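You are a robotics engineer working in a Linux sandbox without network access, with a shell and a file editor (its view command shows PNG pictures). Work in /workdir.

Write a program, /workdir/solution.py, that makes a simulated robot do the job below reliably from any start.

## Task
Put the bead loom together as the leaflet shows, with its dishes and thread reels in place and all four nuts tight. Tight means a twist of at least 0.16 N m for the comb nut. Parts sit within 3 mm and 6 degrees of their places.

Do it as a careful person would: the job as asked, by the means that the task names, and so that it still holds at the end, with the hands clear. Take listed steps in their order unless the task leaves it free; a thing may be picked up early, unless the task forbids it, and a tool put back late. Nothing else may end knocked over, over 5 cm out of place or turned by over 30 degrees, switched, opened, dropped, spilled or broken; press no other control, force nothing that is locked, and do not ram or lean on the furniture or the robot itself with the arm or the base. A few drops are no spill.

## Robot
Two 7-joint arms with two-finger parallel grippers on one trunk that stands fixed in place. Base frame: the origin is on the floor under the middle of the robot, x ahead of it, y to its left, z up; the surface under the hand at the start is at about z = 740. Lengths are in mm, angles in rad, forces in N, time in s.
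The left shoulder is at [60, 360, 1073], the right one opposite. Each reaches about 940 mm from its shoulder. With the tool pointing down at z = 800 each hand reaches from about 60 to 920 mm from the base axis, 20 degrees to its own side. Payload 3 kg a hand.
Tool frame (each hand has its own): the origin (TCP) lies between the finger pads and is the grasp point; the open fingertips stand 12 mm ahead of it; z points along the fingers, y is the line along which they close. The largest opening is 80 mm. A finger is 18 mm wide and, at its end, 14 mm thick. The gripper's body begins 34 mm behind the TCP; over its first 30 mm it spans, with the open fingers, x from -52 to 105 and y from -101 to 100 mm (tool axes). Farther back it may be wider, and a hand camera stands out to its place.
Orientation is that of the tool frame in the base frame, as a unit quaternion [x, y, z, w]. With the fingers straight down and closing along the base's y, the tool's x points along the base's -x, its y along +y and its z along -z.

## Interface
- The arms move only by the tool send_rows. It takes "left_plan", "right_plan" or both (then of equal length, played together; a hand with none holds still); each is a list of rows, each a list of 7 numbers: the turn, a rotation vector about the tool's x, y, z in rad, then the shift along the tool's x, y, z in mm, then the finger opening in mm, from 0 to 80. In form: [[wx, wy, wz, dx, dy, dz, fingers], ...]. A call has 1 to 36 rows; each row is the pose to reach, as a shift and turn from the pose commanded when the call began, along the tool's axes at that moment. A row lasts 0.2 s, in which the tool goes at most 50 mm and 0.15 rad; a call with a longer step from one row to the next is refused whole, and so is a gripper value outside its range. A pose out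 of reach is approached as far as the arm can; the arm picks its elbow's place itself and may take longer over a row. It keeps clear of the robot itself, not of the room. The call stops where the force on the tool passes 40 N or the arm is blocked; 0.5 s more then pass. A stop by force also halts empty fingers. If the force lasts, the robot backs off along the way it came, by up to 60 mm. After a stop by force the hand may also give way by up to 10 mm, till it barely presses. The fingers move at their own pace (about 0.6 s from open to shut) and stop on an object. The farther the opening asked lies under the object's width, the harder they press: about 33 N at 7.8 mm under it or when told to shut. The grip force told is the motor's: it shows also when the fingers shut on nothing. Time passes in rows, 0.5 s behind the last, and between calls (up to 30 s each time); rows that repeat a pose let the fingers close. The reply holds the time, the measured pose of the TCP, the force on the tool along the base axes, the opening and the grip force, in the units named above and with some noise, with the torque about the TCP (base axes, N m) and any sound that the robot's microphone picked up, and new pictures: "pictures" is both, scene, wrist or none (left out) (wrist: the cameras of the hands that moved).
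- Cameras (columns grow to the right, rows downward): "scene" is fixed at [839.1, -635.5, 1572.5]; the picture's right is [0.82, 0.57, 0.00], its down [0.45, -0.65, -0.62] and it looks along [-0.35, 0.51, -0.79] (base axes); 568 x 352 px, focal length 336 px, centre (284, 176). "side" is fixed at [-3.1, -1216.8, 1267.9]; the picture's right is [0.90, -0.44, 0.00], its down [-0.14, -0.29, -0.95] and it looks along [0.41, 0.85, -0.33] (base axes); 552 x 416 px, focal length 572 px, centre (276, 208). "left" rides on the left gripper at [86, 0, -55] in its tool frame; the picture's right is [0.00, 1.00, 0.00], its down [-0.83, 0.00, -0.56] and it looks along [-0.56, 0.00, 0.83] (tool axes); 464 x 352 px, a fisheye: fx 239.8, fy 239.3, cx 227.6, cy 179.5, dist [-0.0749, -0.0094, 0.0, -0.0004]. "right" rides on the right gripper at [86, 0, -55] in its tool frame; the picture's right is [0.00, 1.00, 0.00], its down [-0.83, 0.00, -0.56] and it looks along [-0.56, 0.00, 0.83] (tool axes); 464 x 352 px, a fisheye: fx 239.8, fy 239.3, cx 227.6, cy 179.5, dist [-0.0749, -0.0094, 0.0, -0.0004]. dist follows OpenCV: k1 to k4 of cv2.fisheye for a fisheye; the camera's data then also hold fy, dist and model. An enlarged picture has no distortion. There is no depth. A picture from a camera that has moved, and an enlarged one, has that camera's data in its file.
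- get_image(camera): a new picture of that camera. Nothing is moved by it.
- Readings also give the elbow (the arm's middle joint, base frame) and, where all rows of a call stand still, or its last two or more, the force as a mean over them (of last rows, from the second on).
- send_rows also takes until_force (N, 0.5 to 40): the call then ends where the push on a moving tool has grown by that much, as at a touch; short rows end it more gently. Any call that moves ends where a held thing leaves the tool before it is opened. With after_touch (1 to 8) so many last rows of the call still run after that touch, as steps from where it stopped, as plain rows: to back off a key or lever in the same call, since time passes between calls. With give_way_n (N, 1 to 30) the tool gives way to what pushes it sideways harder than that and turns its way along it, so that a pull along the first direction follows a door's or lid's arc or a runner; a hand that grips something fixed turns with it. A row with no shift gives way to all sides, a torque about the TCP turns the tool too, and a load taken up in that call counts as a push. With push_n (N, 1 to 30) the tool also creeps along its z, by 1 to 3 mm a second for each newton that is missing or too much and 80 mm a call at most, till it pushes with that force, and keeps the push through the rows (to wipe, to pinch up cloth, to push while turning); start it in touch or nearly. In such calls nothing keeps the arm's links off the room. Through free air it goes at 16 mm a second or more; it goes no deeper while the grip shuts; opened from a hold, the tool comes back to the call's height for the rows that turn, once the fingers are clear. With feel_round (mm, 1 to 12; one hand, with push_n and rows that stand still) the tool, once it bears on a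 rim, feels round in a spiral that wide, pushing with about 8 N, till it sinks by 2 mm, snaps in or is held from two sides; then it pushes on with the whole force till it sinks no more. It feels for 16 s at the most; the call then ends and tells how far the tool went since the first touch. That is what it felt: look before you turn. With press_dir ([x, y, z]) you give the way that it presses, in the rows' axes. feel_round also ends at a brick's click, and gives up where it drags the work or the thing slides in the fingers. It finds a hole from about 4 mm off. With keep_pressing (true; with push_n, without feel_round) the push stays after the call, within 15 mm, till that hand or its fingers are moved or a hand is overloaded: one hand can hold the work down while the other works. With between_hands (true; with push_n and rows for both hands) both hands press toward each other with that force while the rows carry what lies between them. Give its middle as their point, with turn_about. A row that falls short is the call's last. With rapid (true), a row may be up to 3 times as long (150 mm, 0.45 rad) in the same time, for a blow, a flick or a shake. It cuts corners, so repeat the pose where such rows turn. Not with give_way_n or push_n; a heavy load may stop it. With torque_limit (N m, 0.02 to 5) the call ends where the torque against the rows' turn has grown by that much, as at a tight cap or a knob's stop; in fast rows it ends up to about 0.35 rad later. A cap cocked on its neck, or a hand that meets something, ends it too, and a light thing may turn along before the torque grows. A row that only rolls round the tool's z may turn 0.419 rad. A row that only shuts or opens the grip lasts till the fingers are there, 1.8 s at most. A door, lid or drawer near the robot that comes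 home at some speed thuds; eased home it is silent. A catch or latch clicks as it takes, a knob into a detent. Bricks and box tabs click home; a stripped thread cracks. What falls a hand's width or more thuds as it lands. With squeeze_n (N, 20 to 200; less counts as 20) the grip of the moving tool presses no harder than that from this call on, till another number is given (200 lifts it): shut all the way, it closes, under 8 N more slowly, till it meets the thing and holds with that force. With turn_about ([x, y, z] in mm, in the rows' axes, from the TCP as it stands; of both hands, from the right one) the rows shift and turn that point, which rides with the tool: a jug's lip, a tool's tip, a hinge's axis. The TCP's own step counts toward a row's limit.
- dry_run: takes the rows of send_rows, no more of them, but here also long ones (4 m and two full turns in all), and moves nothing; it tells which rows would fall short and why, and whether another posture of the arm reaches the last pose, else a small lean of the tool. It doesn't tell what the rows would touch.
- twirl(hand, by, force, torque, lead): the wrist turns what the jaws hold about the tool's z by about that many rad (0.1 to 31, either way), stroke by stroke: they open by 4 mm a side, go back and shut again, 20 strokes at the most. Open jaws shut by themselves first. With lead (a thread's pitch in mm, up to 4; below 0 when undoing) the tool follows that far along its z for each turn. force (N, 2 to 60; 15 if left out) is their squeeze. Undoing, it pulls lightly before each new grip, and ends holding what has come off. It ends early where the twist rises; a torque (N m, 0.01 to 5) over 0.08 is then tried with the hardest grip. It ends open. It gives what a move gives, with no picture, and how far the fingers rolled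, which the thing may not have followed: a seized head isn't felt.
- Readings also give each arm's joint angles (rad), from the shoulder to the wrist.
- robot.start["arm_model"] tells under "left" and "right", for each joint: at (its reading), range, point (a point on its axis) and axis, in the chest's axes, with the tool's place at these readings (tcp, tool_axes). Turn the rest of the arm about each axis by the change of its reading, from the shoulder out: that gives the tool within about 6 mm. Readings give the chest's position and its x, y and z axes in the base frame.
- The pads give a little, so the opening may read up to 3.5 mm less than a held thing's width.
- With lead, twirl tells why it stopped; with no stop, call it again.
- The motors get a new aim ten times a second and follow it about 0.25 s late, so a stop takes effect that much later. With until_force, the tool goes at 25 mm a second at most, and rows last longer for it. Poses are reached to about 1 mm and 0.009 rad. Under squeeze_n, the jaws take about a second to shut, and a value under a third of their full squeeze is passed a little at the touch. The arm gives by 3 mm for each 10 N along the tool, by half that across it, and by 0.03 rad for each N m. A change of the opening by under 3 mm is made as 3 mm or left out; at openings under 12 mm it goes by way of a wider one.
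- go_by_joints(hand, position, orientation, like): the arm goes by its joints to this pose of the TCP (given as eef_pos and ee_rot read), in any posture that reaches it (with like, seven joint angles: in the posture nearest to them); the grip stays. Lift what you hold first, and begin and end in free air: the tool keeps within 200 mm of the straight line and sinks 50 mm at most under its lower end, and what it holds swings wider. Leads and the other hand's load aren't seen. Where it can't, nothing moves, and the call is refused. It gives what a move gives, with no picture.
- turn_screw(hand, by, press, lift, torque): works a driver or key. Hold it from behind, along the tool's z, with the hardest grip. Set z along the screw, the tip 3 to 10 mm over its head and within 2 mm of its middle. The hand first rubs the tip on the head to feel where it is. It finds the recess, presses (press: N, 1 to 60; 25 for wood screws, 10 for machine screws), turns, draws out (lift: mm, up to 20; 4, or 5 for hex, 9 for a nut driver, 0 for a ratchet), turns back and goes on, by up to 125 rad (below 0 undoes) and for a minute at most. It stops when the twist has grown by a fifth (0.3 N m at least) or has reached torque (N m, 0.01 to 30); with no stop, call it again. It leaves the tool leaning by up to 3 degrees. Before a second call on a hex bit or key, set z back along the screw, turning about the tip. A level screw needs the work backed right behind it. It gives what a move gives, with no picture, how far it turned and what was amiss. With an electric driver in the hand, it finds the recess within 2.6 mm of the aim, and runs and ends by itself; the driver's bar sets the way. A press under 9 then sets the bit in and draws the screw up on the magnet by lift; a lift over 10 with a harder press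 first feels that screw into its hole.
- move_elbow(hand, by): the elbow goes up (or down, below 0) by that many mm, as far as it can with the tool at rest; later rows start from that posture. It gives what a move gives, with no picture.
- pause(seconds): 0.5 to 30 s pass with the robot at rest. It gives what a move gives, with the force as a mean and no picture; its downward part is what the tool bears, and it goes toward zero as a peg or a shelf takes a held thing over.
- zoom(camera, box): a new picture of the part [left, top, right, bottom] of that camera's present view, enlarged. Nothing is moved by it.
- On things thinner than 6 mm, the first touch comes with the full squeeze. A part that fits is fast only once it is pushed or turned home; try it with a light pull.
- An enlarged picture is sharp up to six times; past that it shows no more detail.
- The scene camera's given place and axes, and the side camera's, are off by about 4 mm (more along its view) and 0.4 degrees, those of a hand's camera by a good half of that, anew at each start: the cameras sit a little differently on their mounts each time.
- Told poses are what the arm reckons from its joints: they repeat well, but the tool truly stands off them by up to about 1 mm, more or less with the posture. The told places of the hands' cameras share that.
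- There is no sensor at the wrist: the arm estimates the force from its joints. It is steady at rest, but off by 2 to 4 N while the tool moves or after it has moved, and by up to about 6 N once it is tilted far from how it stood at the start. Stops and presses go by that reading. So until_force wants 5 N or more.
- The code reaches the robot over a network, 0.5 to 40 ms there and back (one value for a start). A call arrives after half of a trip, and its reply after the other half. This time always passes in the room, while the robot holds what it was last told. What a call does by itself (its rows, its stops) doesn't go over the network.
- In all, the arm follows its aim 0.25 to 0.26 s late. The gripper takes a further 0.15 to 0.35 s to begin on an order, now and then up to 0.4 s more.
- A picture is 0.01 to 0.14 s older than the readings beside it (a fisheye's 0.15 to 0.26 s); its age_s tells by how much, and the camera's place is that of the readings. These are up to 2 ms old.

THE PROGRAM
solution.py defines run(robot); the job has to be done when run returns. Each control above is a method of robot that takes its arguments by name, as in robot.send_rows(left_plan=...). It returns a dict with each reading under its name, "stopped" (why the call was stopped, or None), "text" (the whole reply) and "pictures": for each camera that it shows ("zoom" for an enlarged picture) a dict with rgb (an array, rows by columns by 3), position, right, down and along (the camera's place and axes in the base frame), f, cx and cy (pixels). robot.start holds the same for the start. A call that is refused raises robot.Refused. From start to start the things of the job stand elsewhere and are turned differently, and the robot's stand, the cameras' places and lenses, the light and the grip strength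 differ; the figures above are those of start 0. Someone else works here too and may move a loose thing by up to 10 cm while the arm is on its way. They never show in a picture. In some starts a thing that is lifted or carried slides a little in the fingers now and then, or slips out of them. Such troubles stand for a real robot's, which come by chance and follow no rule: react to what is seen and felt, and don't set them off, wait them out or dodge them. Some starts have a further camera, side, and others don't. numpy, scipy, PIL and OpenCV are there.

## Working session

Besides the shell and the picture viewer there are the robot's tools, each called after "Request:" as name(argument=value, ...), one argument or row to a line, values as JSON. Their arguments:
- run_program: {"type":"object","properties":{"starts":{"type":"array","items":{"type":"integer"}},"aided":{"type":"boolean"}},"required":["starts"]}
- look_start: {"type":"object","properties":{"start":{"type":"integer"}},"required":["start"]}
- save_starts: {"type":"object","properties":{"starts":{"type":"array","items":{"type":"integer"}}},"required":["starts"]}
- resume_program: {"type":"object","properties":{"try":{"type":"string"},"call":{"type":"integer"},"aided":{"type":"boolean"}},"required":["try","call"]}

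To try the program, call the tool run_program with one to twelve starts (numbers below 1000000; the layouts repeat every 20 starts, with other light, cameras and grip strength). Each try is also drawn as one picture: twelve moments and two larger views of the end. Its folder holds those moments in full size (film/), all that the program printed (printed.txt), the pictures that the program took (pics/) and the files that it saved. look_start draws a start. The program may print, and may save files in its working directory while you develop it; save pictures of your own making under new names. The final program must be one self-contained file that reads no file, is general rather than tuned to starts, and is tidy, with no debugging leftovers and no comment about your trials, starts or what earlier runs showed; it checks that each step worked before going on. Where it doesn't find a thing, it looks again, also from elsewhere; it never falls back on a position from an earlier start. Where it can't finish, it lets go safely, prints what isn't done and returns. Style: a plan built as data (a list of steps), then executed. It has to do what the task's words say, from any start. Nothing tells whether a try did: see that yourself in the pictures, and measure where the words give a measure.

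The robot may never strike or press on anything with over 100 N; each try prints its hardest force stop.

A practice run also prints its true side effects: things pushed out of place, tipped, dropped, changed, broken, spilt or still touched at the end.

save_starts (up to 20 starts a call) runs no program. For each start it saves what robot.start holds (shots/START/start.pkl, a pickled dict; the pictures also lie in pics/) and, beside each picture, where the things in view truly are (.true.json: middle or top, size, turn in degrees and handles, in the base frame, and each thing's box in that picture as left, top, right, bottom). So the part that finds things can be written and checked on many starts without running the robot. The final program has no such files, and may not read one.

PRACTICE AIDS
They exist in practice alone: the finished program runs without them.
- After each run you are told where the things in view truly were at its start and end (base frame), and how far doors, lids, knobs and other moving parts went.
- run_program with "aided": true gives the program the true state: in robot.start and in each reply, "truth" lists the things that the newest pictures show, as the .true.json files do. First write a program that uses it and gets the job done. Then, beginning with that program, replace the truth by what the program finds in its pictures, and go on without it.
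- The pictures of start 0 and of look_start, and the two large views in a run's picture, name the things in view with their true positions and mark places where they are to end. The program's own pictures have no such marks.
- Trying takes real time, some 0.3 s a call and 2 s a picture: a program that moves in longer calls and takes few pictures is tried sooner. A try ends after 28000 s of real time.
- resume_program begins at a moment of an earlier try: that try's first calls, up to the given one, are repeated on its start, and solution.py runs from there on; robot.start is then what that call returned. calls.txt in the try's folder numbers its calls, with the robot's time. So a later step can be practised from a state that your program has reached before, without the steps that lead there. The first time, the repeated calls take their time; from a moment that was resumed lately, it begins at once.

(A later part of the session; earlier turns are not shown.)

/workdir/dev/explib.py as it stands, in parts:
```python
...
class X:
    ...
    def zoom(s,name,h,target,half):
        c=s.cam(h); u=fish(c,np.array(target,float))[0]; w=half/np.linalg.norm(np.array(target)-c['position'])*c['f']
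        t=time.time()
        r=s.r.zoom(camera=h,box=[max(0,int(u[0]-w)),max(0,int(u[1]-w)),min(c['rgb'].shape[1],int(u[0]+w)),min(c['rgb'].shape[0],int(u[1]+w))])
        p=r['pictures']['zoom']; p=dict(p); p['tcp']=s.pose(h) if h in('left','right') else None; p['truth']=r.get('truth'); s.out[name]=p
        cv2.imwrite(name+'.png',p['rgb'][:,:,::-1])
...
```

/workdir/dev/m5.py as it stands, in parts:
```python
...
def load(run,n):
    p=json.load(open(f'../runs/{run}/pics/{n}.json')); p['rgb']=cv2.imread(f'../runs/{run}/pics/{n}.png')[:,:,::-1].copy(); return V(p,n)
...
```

```bash
mkdir -p /workdir/dev/src; cd /workdir/dev/src; cat > 10_head.py <<'E'
"""Put the bead loom together as its leaflet shows.

The job is the list PLAN.  For each step the part is found with a hand camera,
taken, measured again in the fingers, set into its seat under a force limit and
then checked by sight.  Lengths are mm, angles rad; poses are 4 x 4 matrices.
"""
import itertools
from dataclasses import dataclass

import cv2
import numpy as np
from scipy.spatial import ConvexHull
from scipy.spatial.transform import Rotation

# ------------------------------------------------------------------ geometry

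X, Y, Z = np.eye(3)
DOWN = np.diag([-1.0, 1.0, -1.0])  # tool pointing down, its camera towards the robot
rad = np.radians
norm = np.linalg.norm


def turn(vector):
    return cv2.Rodrigues(np.asarray(vector, float))[0]


def turn_vector(matrix):
    return Rotation.from_matrix(matrix[:3, :3]).as_rotvec()


def unit(vector):
    return vector / (norm(vector, axis=-1, keepdims=True) + 1e-12)


def swing(a, b):
    """The shortest turn that takes direction a to direction b."""
    axis = np.cross(a, b)
    if norm(axis) < 1e-9:
        return np.eye(3) if a @ b > 0 else turn(np.pi * unit(np.cross(a, [0.6, 0.8, 0.01])))
    return turn(unit(axis) * np.arctan2(norm(axis), a @ b))


def angle(a, b):
    return np.arccos(np.clip(a @ b, -1, 1))


def pose(place=(0, 0, 0), axes=np.eye(3)):
    result = np.eye(4)
    result[:3, :3], result[:3, 3] = axes, place
    return result


def invert(frame):
    return pose(-frame[:3, 3] @ frame[:3, :3], frame[:3, :3].T)


def apply(frame, points):
    return np.asarray(points, float) @ frame[:3, :3].T + frame[:3, 3]


def shifted(frame, by):
    return pose(frame[:3, 3] + by, frame[:3, :3])


def nudged(frame, change):
    """The frame shifted by change[:3] and turned by change[3:], in its parent's axes."""
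    return pose(frame[:3, 3] + change[:3], turn(change[3:]) @ frame[:3, :3])


E
cat > 20_shapes.py <<'E'
# -------------------------------------------------------------------- shapes

def box(xs, ys, zs):
    return np.array(list(itertools.product(xs, ys, zs)), float)


def ring(radius, z, at=(0, 0), corners=36):
    a = np.linspace(0, 2 * np.pi, corners + 1)
    return np.c_[at[0] + radius * np.cos(a), at[1] + radius * np.sin(a), np.full(corners + 1, z)]


def drum(radius, zs, at=(0, 0)):
    return np.vstack([ring(radius, z, at, 12)[1:] for z in zs])


def frame_line(xs, ys, z):
    return np.array([(xs[i], ys[j], z) for i, j in ((0, 0), (1, 0), (1, 1), (0, 1), (0, 0))], float)


def prism_lines(outline, depth):
    """All edges of the closed polygon `outline` drawn out by the vector `depth`."""
    outline = np.array(outline, float)
    return [outline, outline + depth] + [np.array([p, p + depth]) for p in outline[1:]]


def along_line(line, spacing):
    """Evenly spaced points of a polyline, and its direction at each."""
    steps = np.diff(line, axis=0)
    ends = np.cumsum(norm(steps, axis=1))
    count = max(1, round(ends[-1] / spacing))
    at = (np.arange(count) + 0.5) * ends[-1] / count
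    i = np.searchsorted(ends, at)
    return line[i + 1] - unit(steps[i]) * (ends[i] - at)[:, None], unit(steps[i])


class Shape:
    """A rigid thing: convex solids for its bulk, lines and barrels for the edges a camera sees.

    A barrel is an upright cylinder (radius, (z0, z1), (x, y)), whose outline depends on the eye.
    """

    def __init__(self, solids, lines=(), barrels=(), spacing=2.5):
        self.solids = [np.asarray(s, float) for s in solids]
        self.corners = np.vstack(self.solids)
        self.radius = norm(self.corners, axis=1).max()
        faces = [np.unique(ConvexHull(s).equations.round(6), axis=0) for s in self.solids]
        self.faces = np.array([np.resize(f, (max(map(len, faces)), 4)) for f in faces])
        samples = [along_line(np.asarray(line, float), spacing) for line in lines]
        self.points = np.vstack([s[0] for s in samples] + [np.empty((0, 3))])
        self.tangents = np.vstack([s[1] for s in samples] + [np.empty((0, 3))])
        self.rungs = np.array([(*at, z, radius) for radius, (z0, z1), at in barrels
                               for z in np.arange(z0 + spacing / 2, z1, spacing)]).reshape(-1, 4)

    def hides(self, points, eye, margin=-0.25):
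        """Which points (in the shape's frame) have the shape between them and the eye."""
        near = points @ self.faces[:, :, :3].reshape(-1, 3).T + self.faces[:, :, 3].ravel() - margin
        near = near.reshape(len(points), *self.faces.shape[:2])
        drop = near - (self.faces[:, :, :3] @ eye + self.faces[:, :, 3] - margin)
        cut = near / np.where(np.abs(drop) < 1e-9, 1e-9, drop)
        enter = np.where(drop > -1e-9, cut, 0).max(2)
        leave = np.where(drop > -1e-9, 1, cut).min(2)
        return (np.maximum(enter, 0) < np.minimum(leave, 1)).any(1)

    def outline(self, eye):
        """Points and directions of the edges that face the eye, all in the shape's frame."""
        away = (eye - self.rungs[:, :3]) * [1, 1, 0]
        k = np.minimum(self.rungs[:, 3:] / (norm(away, axis=1, keepdims=True) + 1e-9), 1)
        front, side = unit(away) * k, np.cross(Z, unit(away)) * np.sqrt(1 - k * k)
        limbs = [self.rungs[:, :3] + self.rungs[:, 3:] * (front + s * side) for s in (1, -1)]
        points = np.vstack([self.points, *limbs])
        tangents = np.vstack([self.tangents, np.tile(Z, (2 * len(self.rungs), 1))])
        seen = ~self.hides(points, eye) & (np.abs((unit(eye - points) * tangents).sum(1)) < 0.96)
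        return points[seen], tangents[seen]

    def skin(self, spacing):
        """Points spread over the surface, about `spacing` apart."""
        cloud = []
        for solid in self.solids:
            for a, b, c in solid[ConvexHull(solid).simplices]:
                n = int(max(norm(a - b), norm(b - c), norm(c - a)) / spacing * 1.5) + 1
                i, j = (k.ravel() / n for k in np.mgrid[:n + 1, :n + 1])
                cloud.append((a + np.outer(i, b - a) + np.outer(j, c - a))[i + j < 1.001])
        cloud = np.vstack(cloud)
        keep = np.unique((cloud / spacing).round(), axis=0, return_index=True)[1]
        return np.vstack([self.corners, cloud[keep]])


def turned(drums, rings, spacing=2.5):
    """A part turned on a lathe, from its drums (radius, (z0, z1)) and its rings (radius, z)."""
    return Shape([drum(*d) for d in drums], [ring(*r) for r in rings],
                 [(*d, (0, 0)) for d in drums], spacing)


SIDES = (-1, 1)

# The turned parts and the comb have their origin at their middle.
DISH = turned([(22, (-11, 11))], [(22, 11), (19, 11), (22, -10)], 3.5)
REEL = turned([(13.2, (-16, -13)), (12.2, (-13, 13)), (13.2, (13, 16))],
              [(13.2, 16), (13.2, 13), (13.2, -13), (13.2, -16), (4.3, 16), (4.3, -16)])
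NUT = turned([(11.7, (-3, 7)), (7.5, (-7, -3))], [(11.4, 7), (11.4, -3), (7.5, -7), (3, 7), (3, -7)], 2)
ROLLER = turned([(12, (-35, 35)), (4, (-55, -35)), (4, (35, 55))],
                [(11.7, 35), (11.7, -35), (3.7, 55), (3.7, -55)], 3)
COMB = Shape([box((-54, 54), (-8, 8), (-6, 6)), box((-22, 22), (-3, 3), (6, 11.5))],
             prism_lines(frame_line((-54, 54), (-8, 8), -6), 12 * Z)
             + [ring(3.25, 6 * up, (42 * s, 0)) for s in SIDES for up in SIDES], spacing=3)

# The cheek's origin is the middle of its tenon's root; y runs from the slot towards the stud.
STUD_Y, STUD_TOP, SLOT_Y, SLOT_FLOOR, CHEEK_TOP, TENON = 13, 88, -17, 32, 66, 16
CHEEK_PROFILE = [(-30, 0), (-30, 48), (-23, 48), (-21.4, 46), (-21.4, 32), (-12.6, 32), (-12.6, 46), (-11, 48),
                 (-6, 48), (1, 66), (25, 66), (25, 0), (15, 0), (15, -16), (-15, -16), (-15, 0), (-30, 0)]
CHEEK = Shape([box((-6, 6), (-30, 25), (0, 32)), box((-6, 6), (-30, -21.4), (30, 48)),
               box((-6, 6), (-12.6, 25), (30, 48)), box((-6, 6), (-15, 15), (-TENON, 2)),
               np.vstack([box((-6, 6), (-6, 25), (47, 48)), box((-6, 6), (1, 25), (CHEEK_TOP,))]),
               drum(2.5, (CHEEK_TOP, STUD_TOP), (0, STUD_Y))],
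              prism_lines([(-6, y, z) for y, z in CHEEK_PROFILE], 12 * X) + [ring(1.7, STUD_TOP, (0, STUD_Y))],
              [(2.5, (CHEEK_TOP, STUD_TOP - 1), (0, STUD_Y))], 3)

# The tray's frame lies on the table under the middle of the board, x away from the robot, y to its left.
TABLE_Z, MAT, RACK_TOP, BOARD_TOP, RECESS_FLOOR, PIN_TOP = 740, 12, 32, 36, 28, 76
TRAY_X, TRAY_Y = (-200, 80), (-370, 370)
TABLE_FRONT, WALL_Y = -245, 600
MORTISE_X, MORTISE_Y, RECESS_X, PIN_X, PIN_Y = 42, 125, -22, 38, 34
RACK_X, RACK_YS, CRADLE_X, ROLLER_Y, COMB_Y = 35, (215, 315), -120, 255, 195
TRAY = Shape(
    [box(TRAY_X, TRAY_Y, (0, MAT)), box((-62, 62), (-160, 160), (MAT, BOARD_TOP))]
    + [solid * [1, s, 1] for s in SIDES for solid in
       [box((15, 55), (181, 349), (MAT, RACK_TOP)), drum(2.5, (BOARD_TOP, PIN_TOP), (PIN_X, PIN_Y))]
       + [box((x - 4, x + 4), ys, (MAT, top)) for x in (-140, -100)
          for ys, top in (((182, 208), 19), ((236, 274), 20), ((236, 242.5), 32), ((267.5, 274), 32))]],
    [frame_line((-62, 62), (-160, 160), BOARD_TOP)]
    + [ring(22.8, BOARD_TOP, (RECESS_X, PIN_Y * s)) for s in SIDES]
    + [frame_line((-6.4, 6.4), (-15.4, 15.4), BOARD_TOP) + [MORTISE_X * t, MORTISE_Y * s, 0]
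       for s in SIDES for t in SIDES], spacing=4)

# The leaflet, an A3 sheet on a stand; its frame lies under the middle of its lower edge.
SHEET = np.array([(0, -210, 2), (0, 210, 2), (148.5, 210, 259), (148.5, -210, 259), (0, -210, 2)])
LEAFLET = Shape([np.vstack([SHEET, box((0, 195), (-210, 210), (0,))])], [SHEET], spacing=10)

# The hand in its tool frame.  FINGER is the one on the +y side, with its pad at y = 0.
PAD_HALF, PAD_FROM, PAD_TO = 8.75, -5.5, 12
FINGER = Shape([box((-PAD_HALF, PAD_HALF), (0, 14.5), (PAD_FROM, PAD_TO)),
                np.vstack([box((-9.5, 9.5), (8, 15), (PAD_FROM,)), box((-10.5, 10.5), (12, 26.5), (-24, -34))])],
               [[(x * PAD_HALF, 2.5, PAD_FROM), (x * PAD_HALF, 7, PAD_FROM)] for x in SIDES]
               + [[(x * 8.0, 2, 11.1), (x * 8.0, 13.5, 11.1)] for x in SIDES]
               + [[(x * PAD_HALF, y, -4), (x * PAD_HALF, y, 9)] for x in SIDES for y in (9.5, 14.4)], spacing=1.2)
PALM = Shape([np.vstack([box((-19, 19), (-96, 96), (-34,)), box((-21, 21), (-103, 103), (-42,)),
                         box((-32, 32), (-103, 103), (-103,))]),
              box((-53, -30), (-22, 22), (-82, -39)), drum(48, (-190, -100)), box((-35, 35), (-104, 104), (-142, -103))])
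LENS = Shape([box((78, 112), (-15, 15), (-82, -43)),
              np.vstack([box((30,), (-6, 6), (-97, -84)), box((86,), (-6, 6), (-77, -64))])])
CAMERA = pose((86, 0, -55), np.array([Y, (-0.8268, 0, -0.5625), (-0.5625, 0, 0.8268)]).T)


def finger_frames(opening):
    return [pose(Y * s * opening / 2, np.diag([s, s, 1.0])) for s in SIDES]


E
cat > 30_vision.py <<'E'
# -------------------------------------------------------------------- vision

class View:
    """A picture without distortion, the camera's pose, and the (shape, pose) pairs in its way."""

    def __init__(self, picture, camera, blockers=()):
        self.rgb, self.camera, self.blockers = picture["rgb"], camera, list(blockers)
        self.focal, self.centre = picture["f"], np.array([picture["cx"], picture["cy"]]) - 0.5
        self.size = np.array(self.rgb.shape[1::-1])
        self.blurred = {}

    @property
    def eye(self):
        return self.camera[:3, 3]

    def pixels(self, local):
        return self.centre + self.focal * local[..., :2] / np.maximum(local[..., 2:], 1)

    def project(self, points):
        return self.pixels(apply(invert(self.camera), points))

    def inside(self, pixels):
        return ((pixels > 3) & (pixels < self.size - 4)).all(-1)

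    def blocked(self, points, others=()):
        hidden = np.zeros(len(points), bool)
        for shape, frame in [*self.blockers, *others]:
            back = invert(frame)
            hidden |= shape.hides(apply(back, points), apply(back, self.eye))
        return hidden

    def smooth(self, level):
        """The picture blurred by 0.8 * 2 ** level pixels, on a scale that shade changes little."""
        if level not in self.blurred:
            blurred = cv2.GaussianBlur(self.rgb.astype(np.float32), (0, 0), 0.8 * 2 ** level)
            self.blurred[level] = 100 * np.log(blurred + 40)
        return self.blurred[level]

    def colours(self, points, image=None):
        pixels = self.project(points).astype(np.float32)
        return cv2.remap(self.rgb if image is None else image, pixels[..., 0], pixels[..., 1], cv2.INTER_LINEAR)

    def outline(self, shape, frame, others=()):
        """The shape's edges that this view shows when the shape is at `frame`."""
        points, tangents = shape.outline(apply(invert(frame), self.eye))
        world = apply(frame, points)
        seen = self.inside(self.project(world))
        seen[seen] = ~self.blocked(world[seen], others)
        return points[seen], tangents[seen]

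    def find_edges(self, local, tangents, reach):
        """Look across each expected edge (camera frame), up to `reach` mm, for the true one.

        Returns its pixels, its normals, the pixels per mm and how clear each edge is (0 to 1).
        """
        pixels = self.pixels(local)
        along = unit(self.pixels(local + 0.1 * tangents) - pixels)
        across = along[:, ::-1] * [-1, 1]
        scale = self.focal / local[:, 2]
        step = max(0.5, reach * scale.mean() / 14)
        level = int(np.clip(np.log2(step) + 0.7, 0, 3))
        offsets = np.arange(-16, 17) * step
        profile = 0
        for sideways in np.array([-2, -1, 0, 1, 2]) * 2 ** level:
            at = (pixels[:, None] + across[:, None] * offsets[:, None] + along[:, None] * sideways).astype(np.float32)
            profile += cv2.remap(self.smooth(level), at[..., 0], at[..., 1], cv2.INTER_LINEAR,
                                 borderMode=cv2.BORDER_REPLICATE) / 5
        slope = norm(profile[:, 2:] - profile[:, :-2], axis=2) * 2 ** level / (2 * step)
        peaks = slope[:, 1:-1] * (slope[:, 1:-1] >= np.maximum(slope[:, 2:], slope[:, :-2]))
        nearness = np.exp(-0.5 * (offsets[2:-2] / (0.6 * max(reach * scale.mean(), 2.5))) ** 2)
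        best = np.argmax(np.sqrt(np.minimum(peaks, 25)) * nearness, axis=1)
        before, top, after = (slope[np.arange(len(best)), best + i] for i in range(3))
        offset = offsets[best + 2] + step * np.clip((after - before) / np.maximum(4 * top - 2 * (before + after), 1e-6),
                                                    -0.5, 0.5)
        clarity = np.clip((peaks[np.arange(len(best)), best] - 1.2) / 2.8, 0, 1)
        return pixels + across * offset[:, None], across, scale, clarity

    def edge_maps(self, scale, cell):
        """For each of 8 directions, how clear an edge of it lies near each cell of `cell` mm."""
        level = int(np.clip(np.log2(cell * scale / 2.5) + 0.5, 0, 3))
        gx, gy = (cv2.Sobel(self.smooth(level), cv2.CV_32F, i, 1 - i, scale=2 ** level / 8) for i in (1, 0))
        xx, yy, xy = (gx * gx).sum(2), (gy * gy).sum(2), (gx * gy).sum(2)
        clarity = np.clip((np.sqrt(xx + yy) - 1.2) / 6, 0, 1) ** 0.7
        heading = 0.5 * np.arctan2(2 * xy, xx - yy)
        wide = cv2.getStructuringElement(cv2.MORPH_ELLIPSE, (2 * int(0.7 * cell * scale) + 1,) * 2)
        maps = []
        for a in np.arange(8) * np.pi / 8:
            response = cv2.dilate((clarity * np.cos(heading - a) ** 12).astype(np.float32), wide)
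            maps.append(cv2.GaussianBlur(response, (0, 0), 0.5 * cell * scale))
        return np.array(maps)


def adjust(sightings, start, spread, reaches):
    """Least-squares fit of parameters to the edges in pictures.

    A sighting is (view, shape, frame, others, placing); placing(parameters) is the shape's pose in the
    camera's frame, and frame is roughly its pose in the room, for telling what is hidden.  `spread`
    says how far each parameter is likely to be from `start`.  Returns the parameters and, for each
    sighting, how well each of its edge points is borne out (0 to 1).
    """
    values, trust = np.array(start, float), 1 / np.asarray(spread, float) ** 2
    outlines = [view.outline(shape, frame, others) for view, shape, frame, others, _ in sightings]
    used = [(s[0], s[4], *o) for s, o in zip(sightings, outlines) if len(o[0])]
    if not used:
        return values, [np.empty(0) for _ in sightings]

    def find(reach):
        frames = [placing(values) for _, placing, _, _ in used]
        return [view.find_edges(apply(frame, points), tangents @ frame[:3, :3].T, reach)
                for (view, _, points, tangents), frame in zip(used, frames)]

    def misses(trial, found):
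        return np.concatenate([((view.pixels(apply(placing(trial), points)) - at) * across).sum(1) / scale
                               for (view, placing, points, _), (at, across, scale, _) in zip(used, found)])

    for reach in reaches:
        found = find(reach)
        grain = np.maximum(0.2, 0.7 / np.concatenate([f[2] for f in found]))
        clarity = np.concatenate([f[3] for f in found])
        miss = misses(values, found)
        slopes = np.stack([(misses(values + 1e-4 * e, found) - miss) / 1e-4 for e in np.eye(len(values))], axis=1)
        change = np.zeros(len(values))
        for width in (0.8, 0.5, 0.3, 0.3):
            weight = clarity / (1 + ((miss + slopes @ change) / np.maximum(width * reach, grain)) ** 2) ** 2
            weight = weight / (2 * np.maximum(grain, 0.15 * reach)) ** 2
            change = -np.linalg.solve(slopes.T @ (slopes * weight[:, None]) + np.diag(trust),
                                      slopes.T @ (weight * miss) + trust * (values - start))
        values += change
    found = find(0.8)
    grain = np.maximum(0.35, 0.9 / np.concatenate([f[2] for f in found]))
    support = np.concatenate([f[3] for f in found]) * np.exp(-0.5 * (misses(values, found) / grain) ** 2)
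    return values, np.split(support, np.cumsum([len(o[0]) for o in outlines])[:-1])


@dataclass
class Fit:
    frame: np.ndarray
    support: np.ndarray

    @property
    def share(self):
        """The share of the expected edges that is really there."""
        return self.support.sum() / (len(self.support) + 6)

    @property
    def evidence(self):
        return (self.support - 0.4).sum() / np.sqrt(len(self.support) + 20)


def refine(shape, frame, views, others=(), spread=(5, 5, 5, 0.2, 0.2, 0.2), reaches=(2.5, 1.5, 1, 0.6), axes=np.eye(3)):
    """Fit the shape's pose to the views; `spread` is the likely error along and about `axes`."""
    def moved(change):
        return nudged(frame, np.r_[axes @ change[:3], axes @ change[3:]])

    change = np.zeros(6)
    for some in (reaches[:-2], reaches[-2:]):
        here = moved(change)
        sightings = [(v, shape, here, others, lambda c, back=invert(v.camera): back @ moved(c)) for v in views]
        if some:
            change, support = adjust_from(sightings, change, spread, some)
    return Fit(moved(change), np.concatenate(support))


def search(shape, views, others, frames, shifts, keep=5, cell=1.2):
    """The most promising poses among `frames`, each moved by each of `shifts`."""
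    middle = np.mean([frame[:3, 3] for frame in frames], axis=0)
    setups = []
    for view in views:
        maps = view.edge_maps(view.focal / apply(invert(view.camera), middle)[2], cell)
        moves = (view.project(middle + shifts) - view.project(middle)).round().astype(int)
        pad = np.abs(moves).max() + 1
        maps = np.pad(maps, ((0, 0), (pad, pad), (pad, pad)), constant_values=0.3)
        setups.append((view, maps, pad, moves[:, 1] * maps.shape[2] + moves[:, 0]))
    ranked = []
    for frame in frames:
        total, count = np.zeros(len(shifts)), 20
        for view, maps, pad, moves in setups:
            points, tangents = view.outline(shape, frame, others)
            pixels = view.project(apply(frame, points))
            along = view.project(apply(frame, points + 0.1 * tangents)) - pixels
            heading = (np.arctan2(along[:, 0], -along[:, 1]) * 8 / np.pi).round().astype(int) % 8
            u, v = (pixels.round().astype(int) + pad).T
            cells = (heading * maps.shape[1] + v) * maps.shape[2] + u
            total += maps.ravel()[cells[:, None] + moves].sum(0) - 0.35 * len(cells)
            count += len(cells)
        ranked.append((total.max() / np.sqrt(count), shifted(frame, shifts[total.argmax()])))
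    ranked.sort(key=lambda entry: -entry[0])
    return [frame for _, frame in ranked[:keep]]


def grid(*ranges):
    return np.array(list(itertools.product(*ranges)), float)


def span(reach, step):
    return np.arange(-round(reach / step), round(reach / step) + 1) * step


E
python3 - <<'E'
s=open('30_vision.py').read()
s=s.replace('''def adjust(sightings, start, spread, reaches):''','''def adjust(sightings, values, spread, reaches):''')
s=s.replace("says how far each parameter is likely to be from `start`.","says how far each parameter is likely to be from zero.")
s=s.replace("values, trust = np.array(start, float),","values, trust = np.array(values, float),")
s=s.replace("trust * (values - start))","trust * values)")
s=s.replace("adjust_from(","adjust(")
open('30_vision.py','w').write(s)
E
cat > 40_arm.py <<'E'
# ---------------------------------------------------------------------- arms

class Setback(Exception):
    """A step went wrong in a way that another attempt may mend."""


class Arm:
    """One arm: its readings, its moves, its camera and a model of its joints."""

    def __init__(self, robot, name):
        self.robot, self.name, self.side = robot, name, 1 if name == "left" else -1
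        model = robot.start["arm_model"][name]
        chest = pose(robot.start["chest position"], np.array(robot.start["chest axes"]).T)
        self.pivots, self.axes = apply(chest, model["point"]), unit(np.array(model["axis"]) @ chest[:3, :3].T)
        self.rest_tool = chest @ pose(model["tcp"], Rotation.from_matrix(np.array(model["tool_axes"]).T).as_matrix())
        self.rest_joints, self.limits = np.array(model["at"]), np.array(model["range"])
        self.lens = robot.start["pictures"][name]
        self.mount = CAMERA
        self.read(robot.start)
        self.aim, self.grip = self.tool, 80.0  # what was last commanded
        self.load = None  # (shape, pose in the tool frame) of what the fingers hold

    def read(self, reply):
        name = self.name
        self.tool = pose(reply[name + "_eef_pos"], Rotation.from_quat(reply[name + "_ee_rot"]).as_matrix())
        self.joints, self.force = np.array(reply[name + "_joint angles"]), np.array(reply[name + "_force"])
        self.opening = reply[name + "_gripper_width"]
        return reply

    # ---- kinematics

    def forward(self, joints):
        """The tool's pose, the joints' pivots and their axes."""
        moved, pivots, axes = np.eye(4), [], []
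        for pivot, axis, change in zip(self.pivots, self.axes, joints - self.rest_joints):
            pivots.append(apply(moved, pivot))
            axes.append(moved[:3, :3] @ axis)
            spin = turn(axis * change)
            moved = moved @ pose(pivot - spin @ pivot, spin)
        return moved @ self.rest_tool, np.array(pivots), np.array(axes)

    def follow(self, joints, goal):
        """The joints nearest to `joints` that reach `goal` with room to spare, or None."""
        for _ in range(8):
            tool, pivots, axes = self.forward(joints)
            error = np.r_[(goal[:3, 3] - tool[:3, 3]) / 400, turn_vector(goal[:3, :3] @ tool[:3, :3].T)]
            if norm(error) < 0.004:
                spare = np.minimum(joints - self.limits[:, 0], self.limits[:, 1] - joints)
                return joints if spare.min() > 0.1 and joints[3] > 0.62 else None
            slopes = np.vstack([np.cross(axes, tool[:3, 3] - pivots).T / 400, axes.T])
            joints = joints + slopes.T @ np.linalg.solve(slopes @ slopes.T + 1e-3 * np.eye(6), error)
        return None

    def heading(self, frame):
        """The tool's lean (a turn vector) and its turn about the vertical, within the wrist's range."""
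        lean = swing(-Z, frame[:3, 2])
        flat = lean.T @ frame[:3, :3] @ DOWN
        away = frame[:3, 3] - self.pivots[0]
        middle = np.arctan2(away[1], away[0]) - self.side * np.pi / 4
        return turn_vector(lean), middle + (np.arctan2(flat[1, 0], flat[0, 0]) - middle + np.pi) % (2 * np.pi) - np.pi

    def line(self, start, goal, step, turn_step=0.13):
        """Poses on the straight way from start to goal; the wrist turns the way its stops allow."""
        (lean0, yaw0), (lean1, yaw1) = self.heading(start), self.heading(goal)
        if norm(turn_vector(invert(start) @ goal)) < 0.2:
            yaw1 = yaw0 + (yaw1 - yaw0 + np.pi) % (2 * np.pi) - np.pi
        way = goal[:3, 3] - start[:3, 3]
        count = max(1, int(np.ceil(max(norm(way) / step, (norm(lean1 - lean0) + abs(yaw1 - yaw0)) / turn_step))))
        return [pose(start[:3, 3] + way * t, turn(lean0 + (lean1 - lean0) * t) @ turn(Z * (yaw0 + (yaw1 - yaw0) * t)) @ DOWN)
                for t in np.arange(1, count + 1) / count]

    # ---- moves

    def rows(self, frames):
        steps = [invert(self.aim) @ frame for frame in frames]
        return [[*map(float, turn_vector(s)), *map(float, s[:3, 3]), float(self.grip)] for s in steps]

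    def send(self, frames, **options):
        """Play poses as rows.  Returns why the arm stopped early, or None."""
        for first in range(0, len(frames), 36):
            some = frames[first:first + 36]
            reply = self.read(self.robot.send_rows(**{self.name + "_plan": self.rows(some)}, **options))
            astray = norm(self.tool[:3, 3] - some[-1][:3, 3]) > 2.5 or norm(turn_vector(invert(self.tool) @ some[-1])) > 0.02
            self.aim = self.tool if reply["stopped"] or astray else some[-1]
            if reply["stopped"]:
                return reply["stopped"]
        return None

    def glide(self, goal, step=45, rest=0, **options):
        frames = self.line(self.aim, goal, step)
        return self.send(frames + frames[-1:] * rest, **options)

    def move(self, goal, step=45, rest=0):
        """A move through free air, which must arrive."""
        stopped = self.glide(goal, step, rest)
        if stopped:
            raise Setback(f"the {self.name} arm was stopped on its way: {stopped}")

    def trim(self, goal):
        """Work off what the joints' friction leaves of the error; returns the pose commanded for it."""
        for _ in range(4):
            error = np.r_[goal[:3, 3] - self.tool[:3, 3], turn_vector(goal[:3, :3] @ self.tool[:3, :3].T)]
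            if norm(error[:2]) < 0.35 and abs(error[2]) < 0.7 and norm(error[3:]) < 0.006:
                break
            self.move(nudged(self.aim, 0.7 * error), rest=1)

    def set_grip(self, opening, **options):
        self.grip = float(np.clip(opening, 0, 80))
        return self.send([self.aim], **options)

    # ---- camera

    def body(self):
        """The hand, and what it holds, as (shape, pose) pairs."""
        pieces = [(PALM, np.eye(4))] + [(FINGER, f) for f in finger_frames(self.opening)] + [self.load] * bool(self.load)
        return [(shape, self.tool @ frame) for shape, frame in pieces]

    def fisheye(self, points):
        local = apply(invert(self.tool @ self.mount), points)
        off_axis = np.arctan2(norm(local[:, :2], axis=1), local[:, 2])
        bent = off_axis * np.polyval([*self.lens["dist"][::-1], 1], np.minimum(off_axis, 1.3) ** 2)
        return unit(local[:, :2]) * bent[:, None] * [self.lens["f"], self.lens["fy"]] + [self.lens["cx"], self.lens["cy"]]

    def look(self, points):
        """An enlarged picture that takes in these points."""
        pixels, size = self.fisheye(points), np.array(self.lens["rgb"].shape[1::-1])
        low = np.clip(pixels.min(0), 0, size - 40).astype(int)
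        high = np.clip(pixels.max(0), low + 40, size).astype(int)
        reply = self.read(self.robot.zoom(camera=self.name, box=[*map(int, low), *map(int, high)]))
        picture = reply["pictures"]["zoom"]
        self.tool = pose(self.tool[:3, 3], camera_pose(picture)[:3, :3] @ CAMERA[:3, :3].T)
        view = View(picture, self.tool @ self.mount, self.body())
        view.tool = self.tool
        return view


def camera_pose(picture):
    axes = np.array([picture["right"], picture["down"], picture["along"]], float).T
    return pose(picture["position"], Rotation.from_matrix(axes).as_matrix())


E
sed -i 's/^CAMERA = pose.*/CAMERA = pose((86, 0, -55), turn(-0.5974 * Y) @ turn(Z * np.pi \/ 2))/' 20_shapes.py
cat 10_head.py 20_shapes.py 30_vision.py 40_arm.py > /tmp/t.py; cd /tmp; python3 -c "
from t import *
print(CAMERA.round(4)); print(len(PALM.skin(8)),len(FINGER.skin(3)),len(TRAY.points),TRAY.faces.shape)
import pickle
class R: pass
r=R(); r.start=pickle.load(open('/workdir/shots/0/start.pkl','rb'))
a=Arm(r,'right'); print(a.forward(np.array([0.03, 0.333, 0.365, 1.937, -0.148, 0.899, -1.62]))[0].round(2))
j=a.joints
for f in a.line(a.tool,pose((560,-100,950),DOWN),60,.3): j=a.follow(j,f)
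print(j)
for f in a.line(f,pose((630.4,-65,936),turn(Y*rad(34.2))@DOWN),60,.3): j=a.follow(j,f)
print(j)
"
```

```text
[[  0.      -0.8268  -0.5625  86.    ]
 [  1.       0.       0.       0.    ]
 [  0.      -0.5625   0.8268 -55.    ]
 [  0.       0.       0.       1.    ]]
2382 469 382 (22, 14, 4)
[[ 5.0000e-01 -8.7000e-01 -0.0000e+00  6.3153e+02]
 [-8.7000e-01 -5.0000e-01  0.0000e+00 -1.3690e+02]
 [-0.0000e+00  0.0000e+00 -1.0000e+00  9.6365e+02]
 [ 0.0000e+00  0.0000e+00  0.0000e+00  1.0000e+00]]
[ 0.20261023  0.2068412   0.2819021   2.14547912 -0.08000074  0.79895134
  0.53507451]
[0.22359336 0.82982461 0.27800504 1.17275854 0.05398955 1.69949854
 0.46394533]
```

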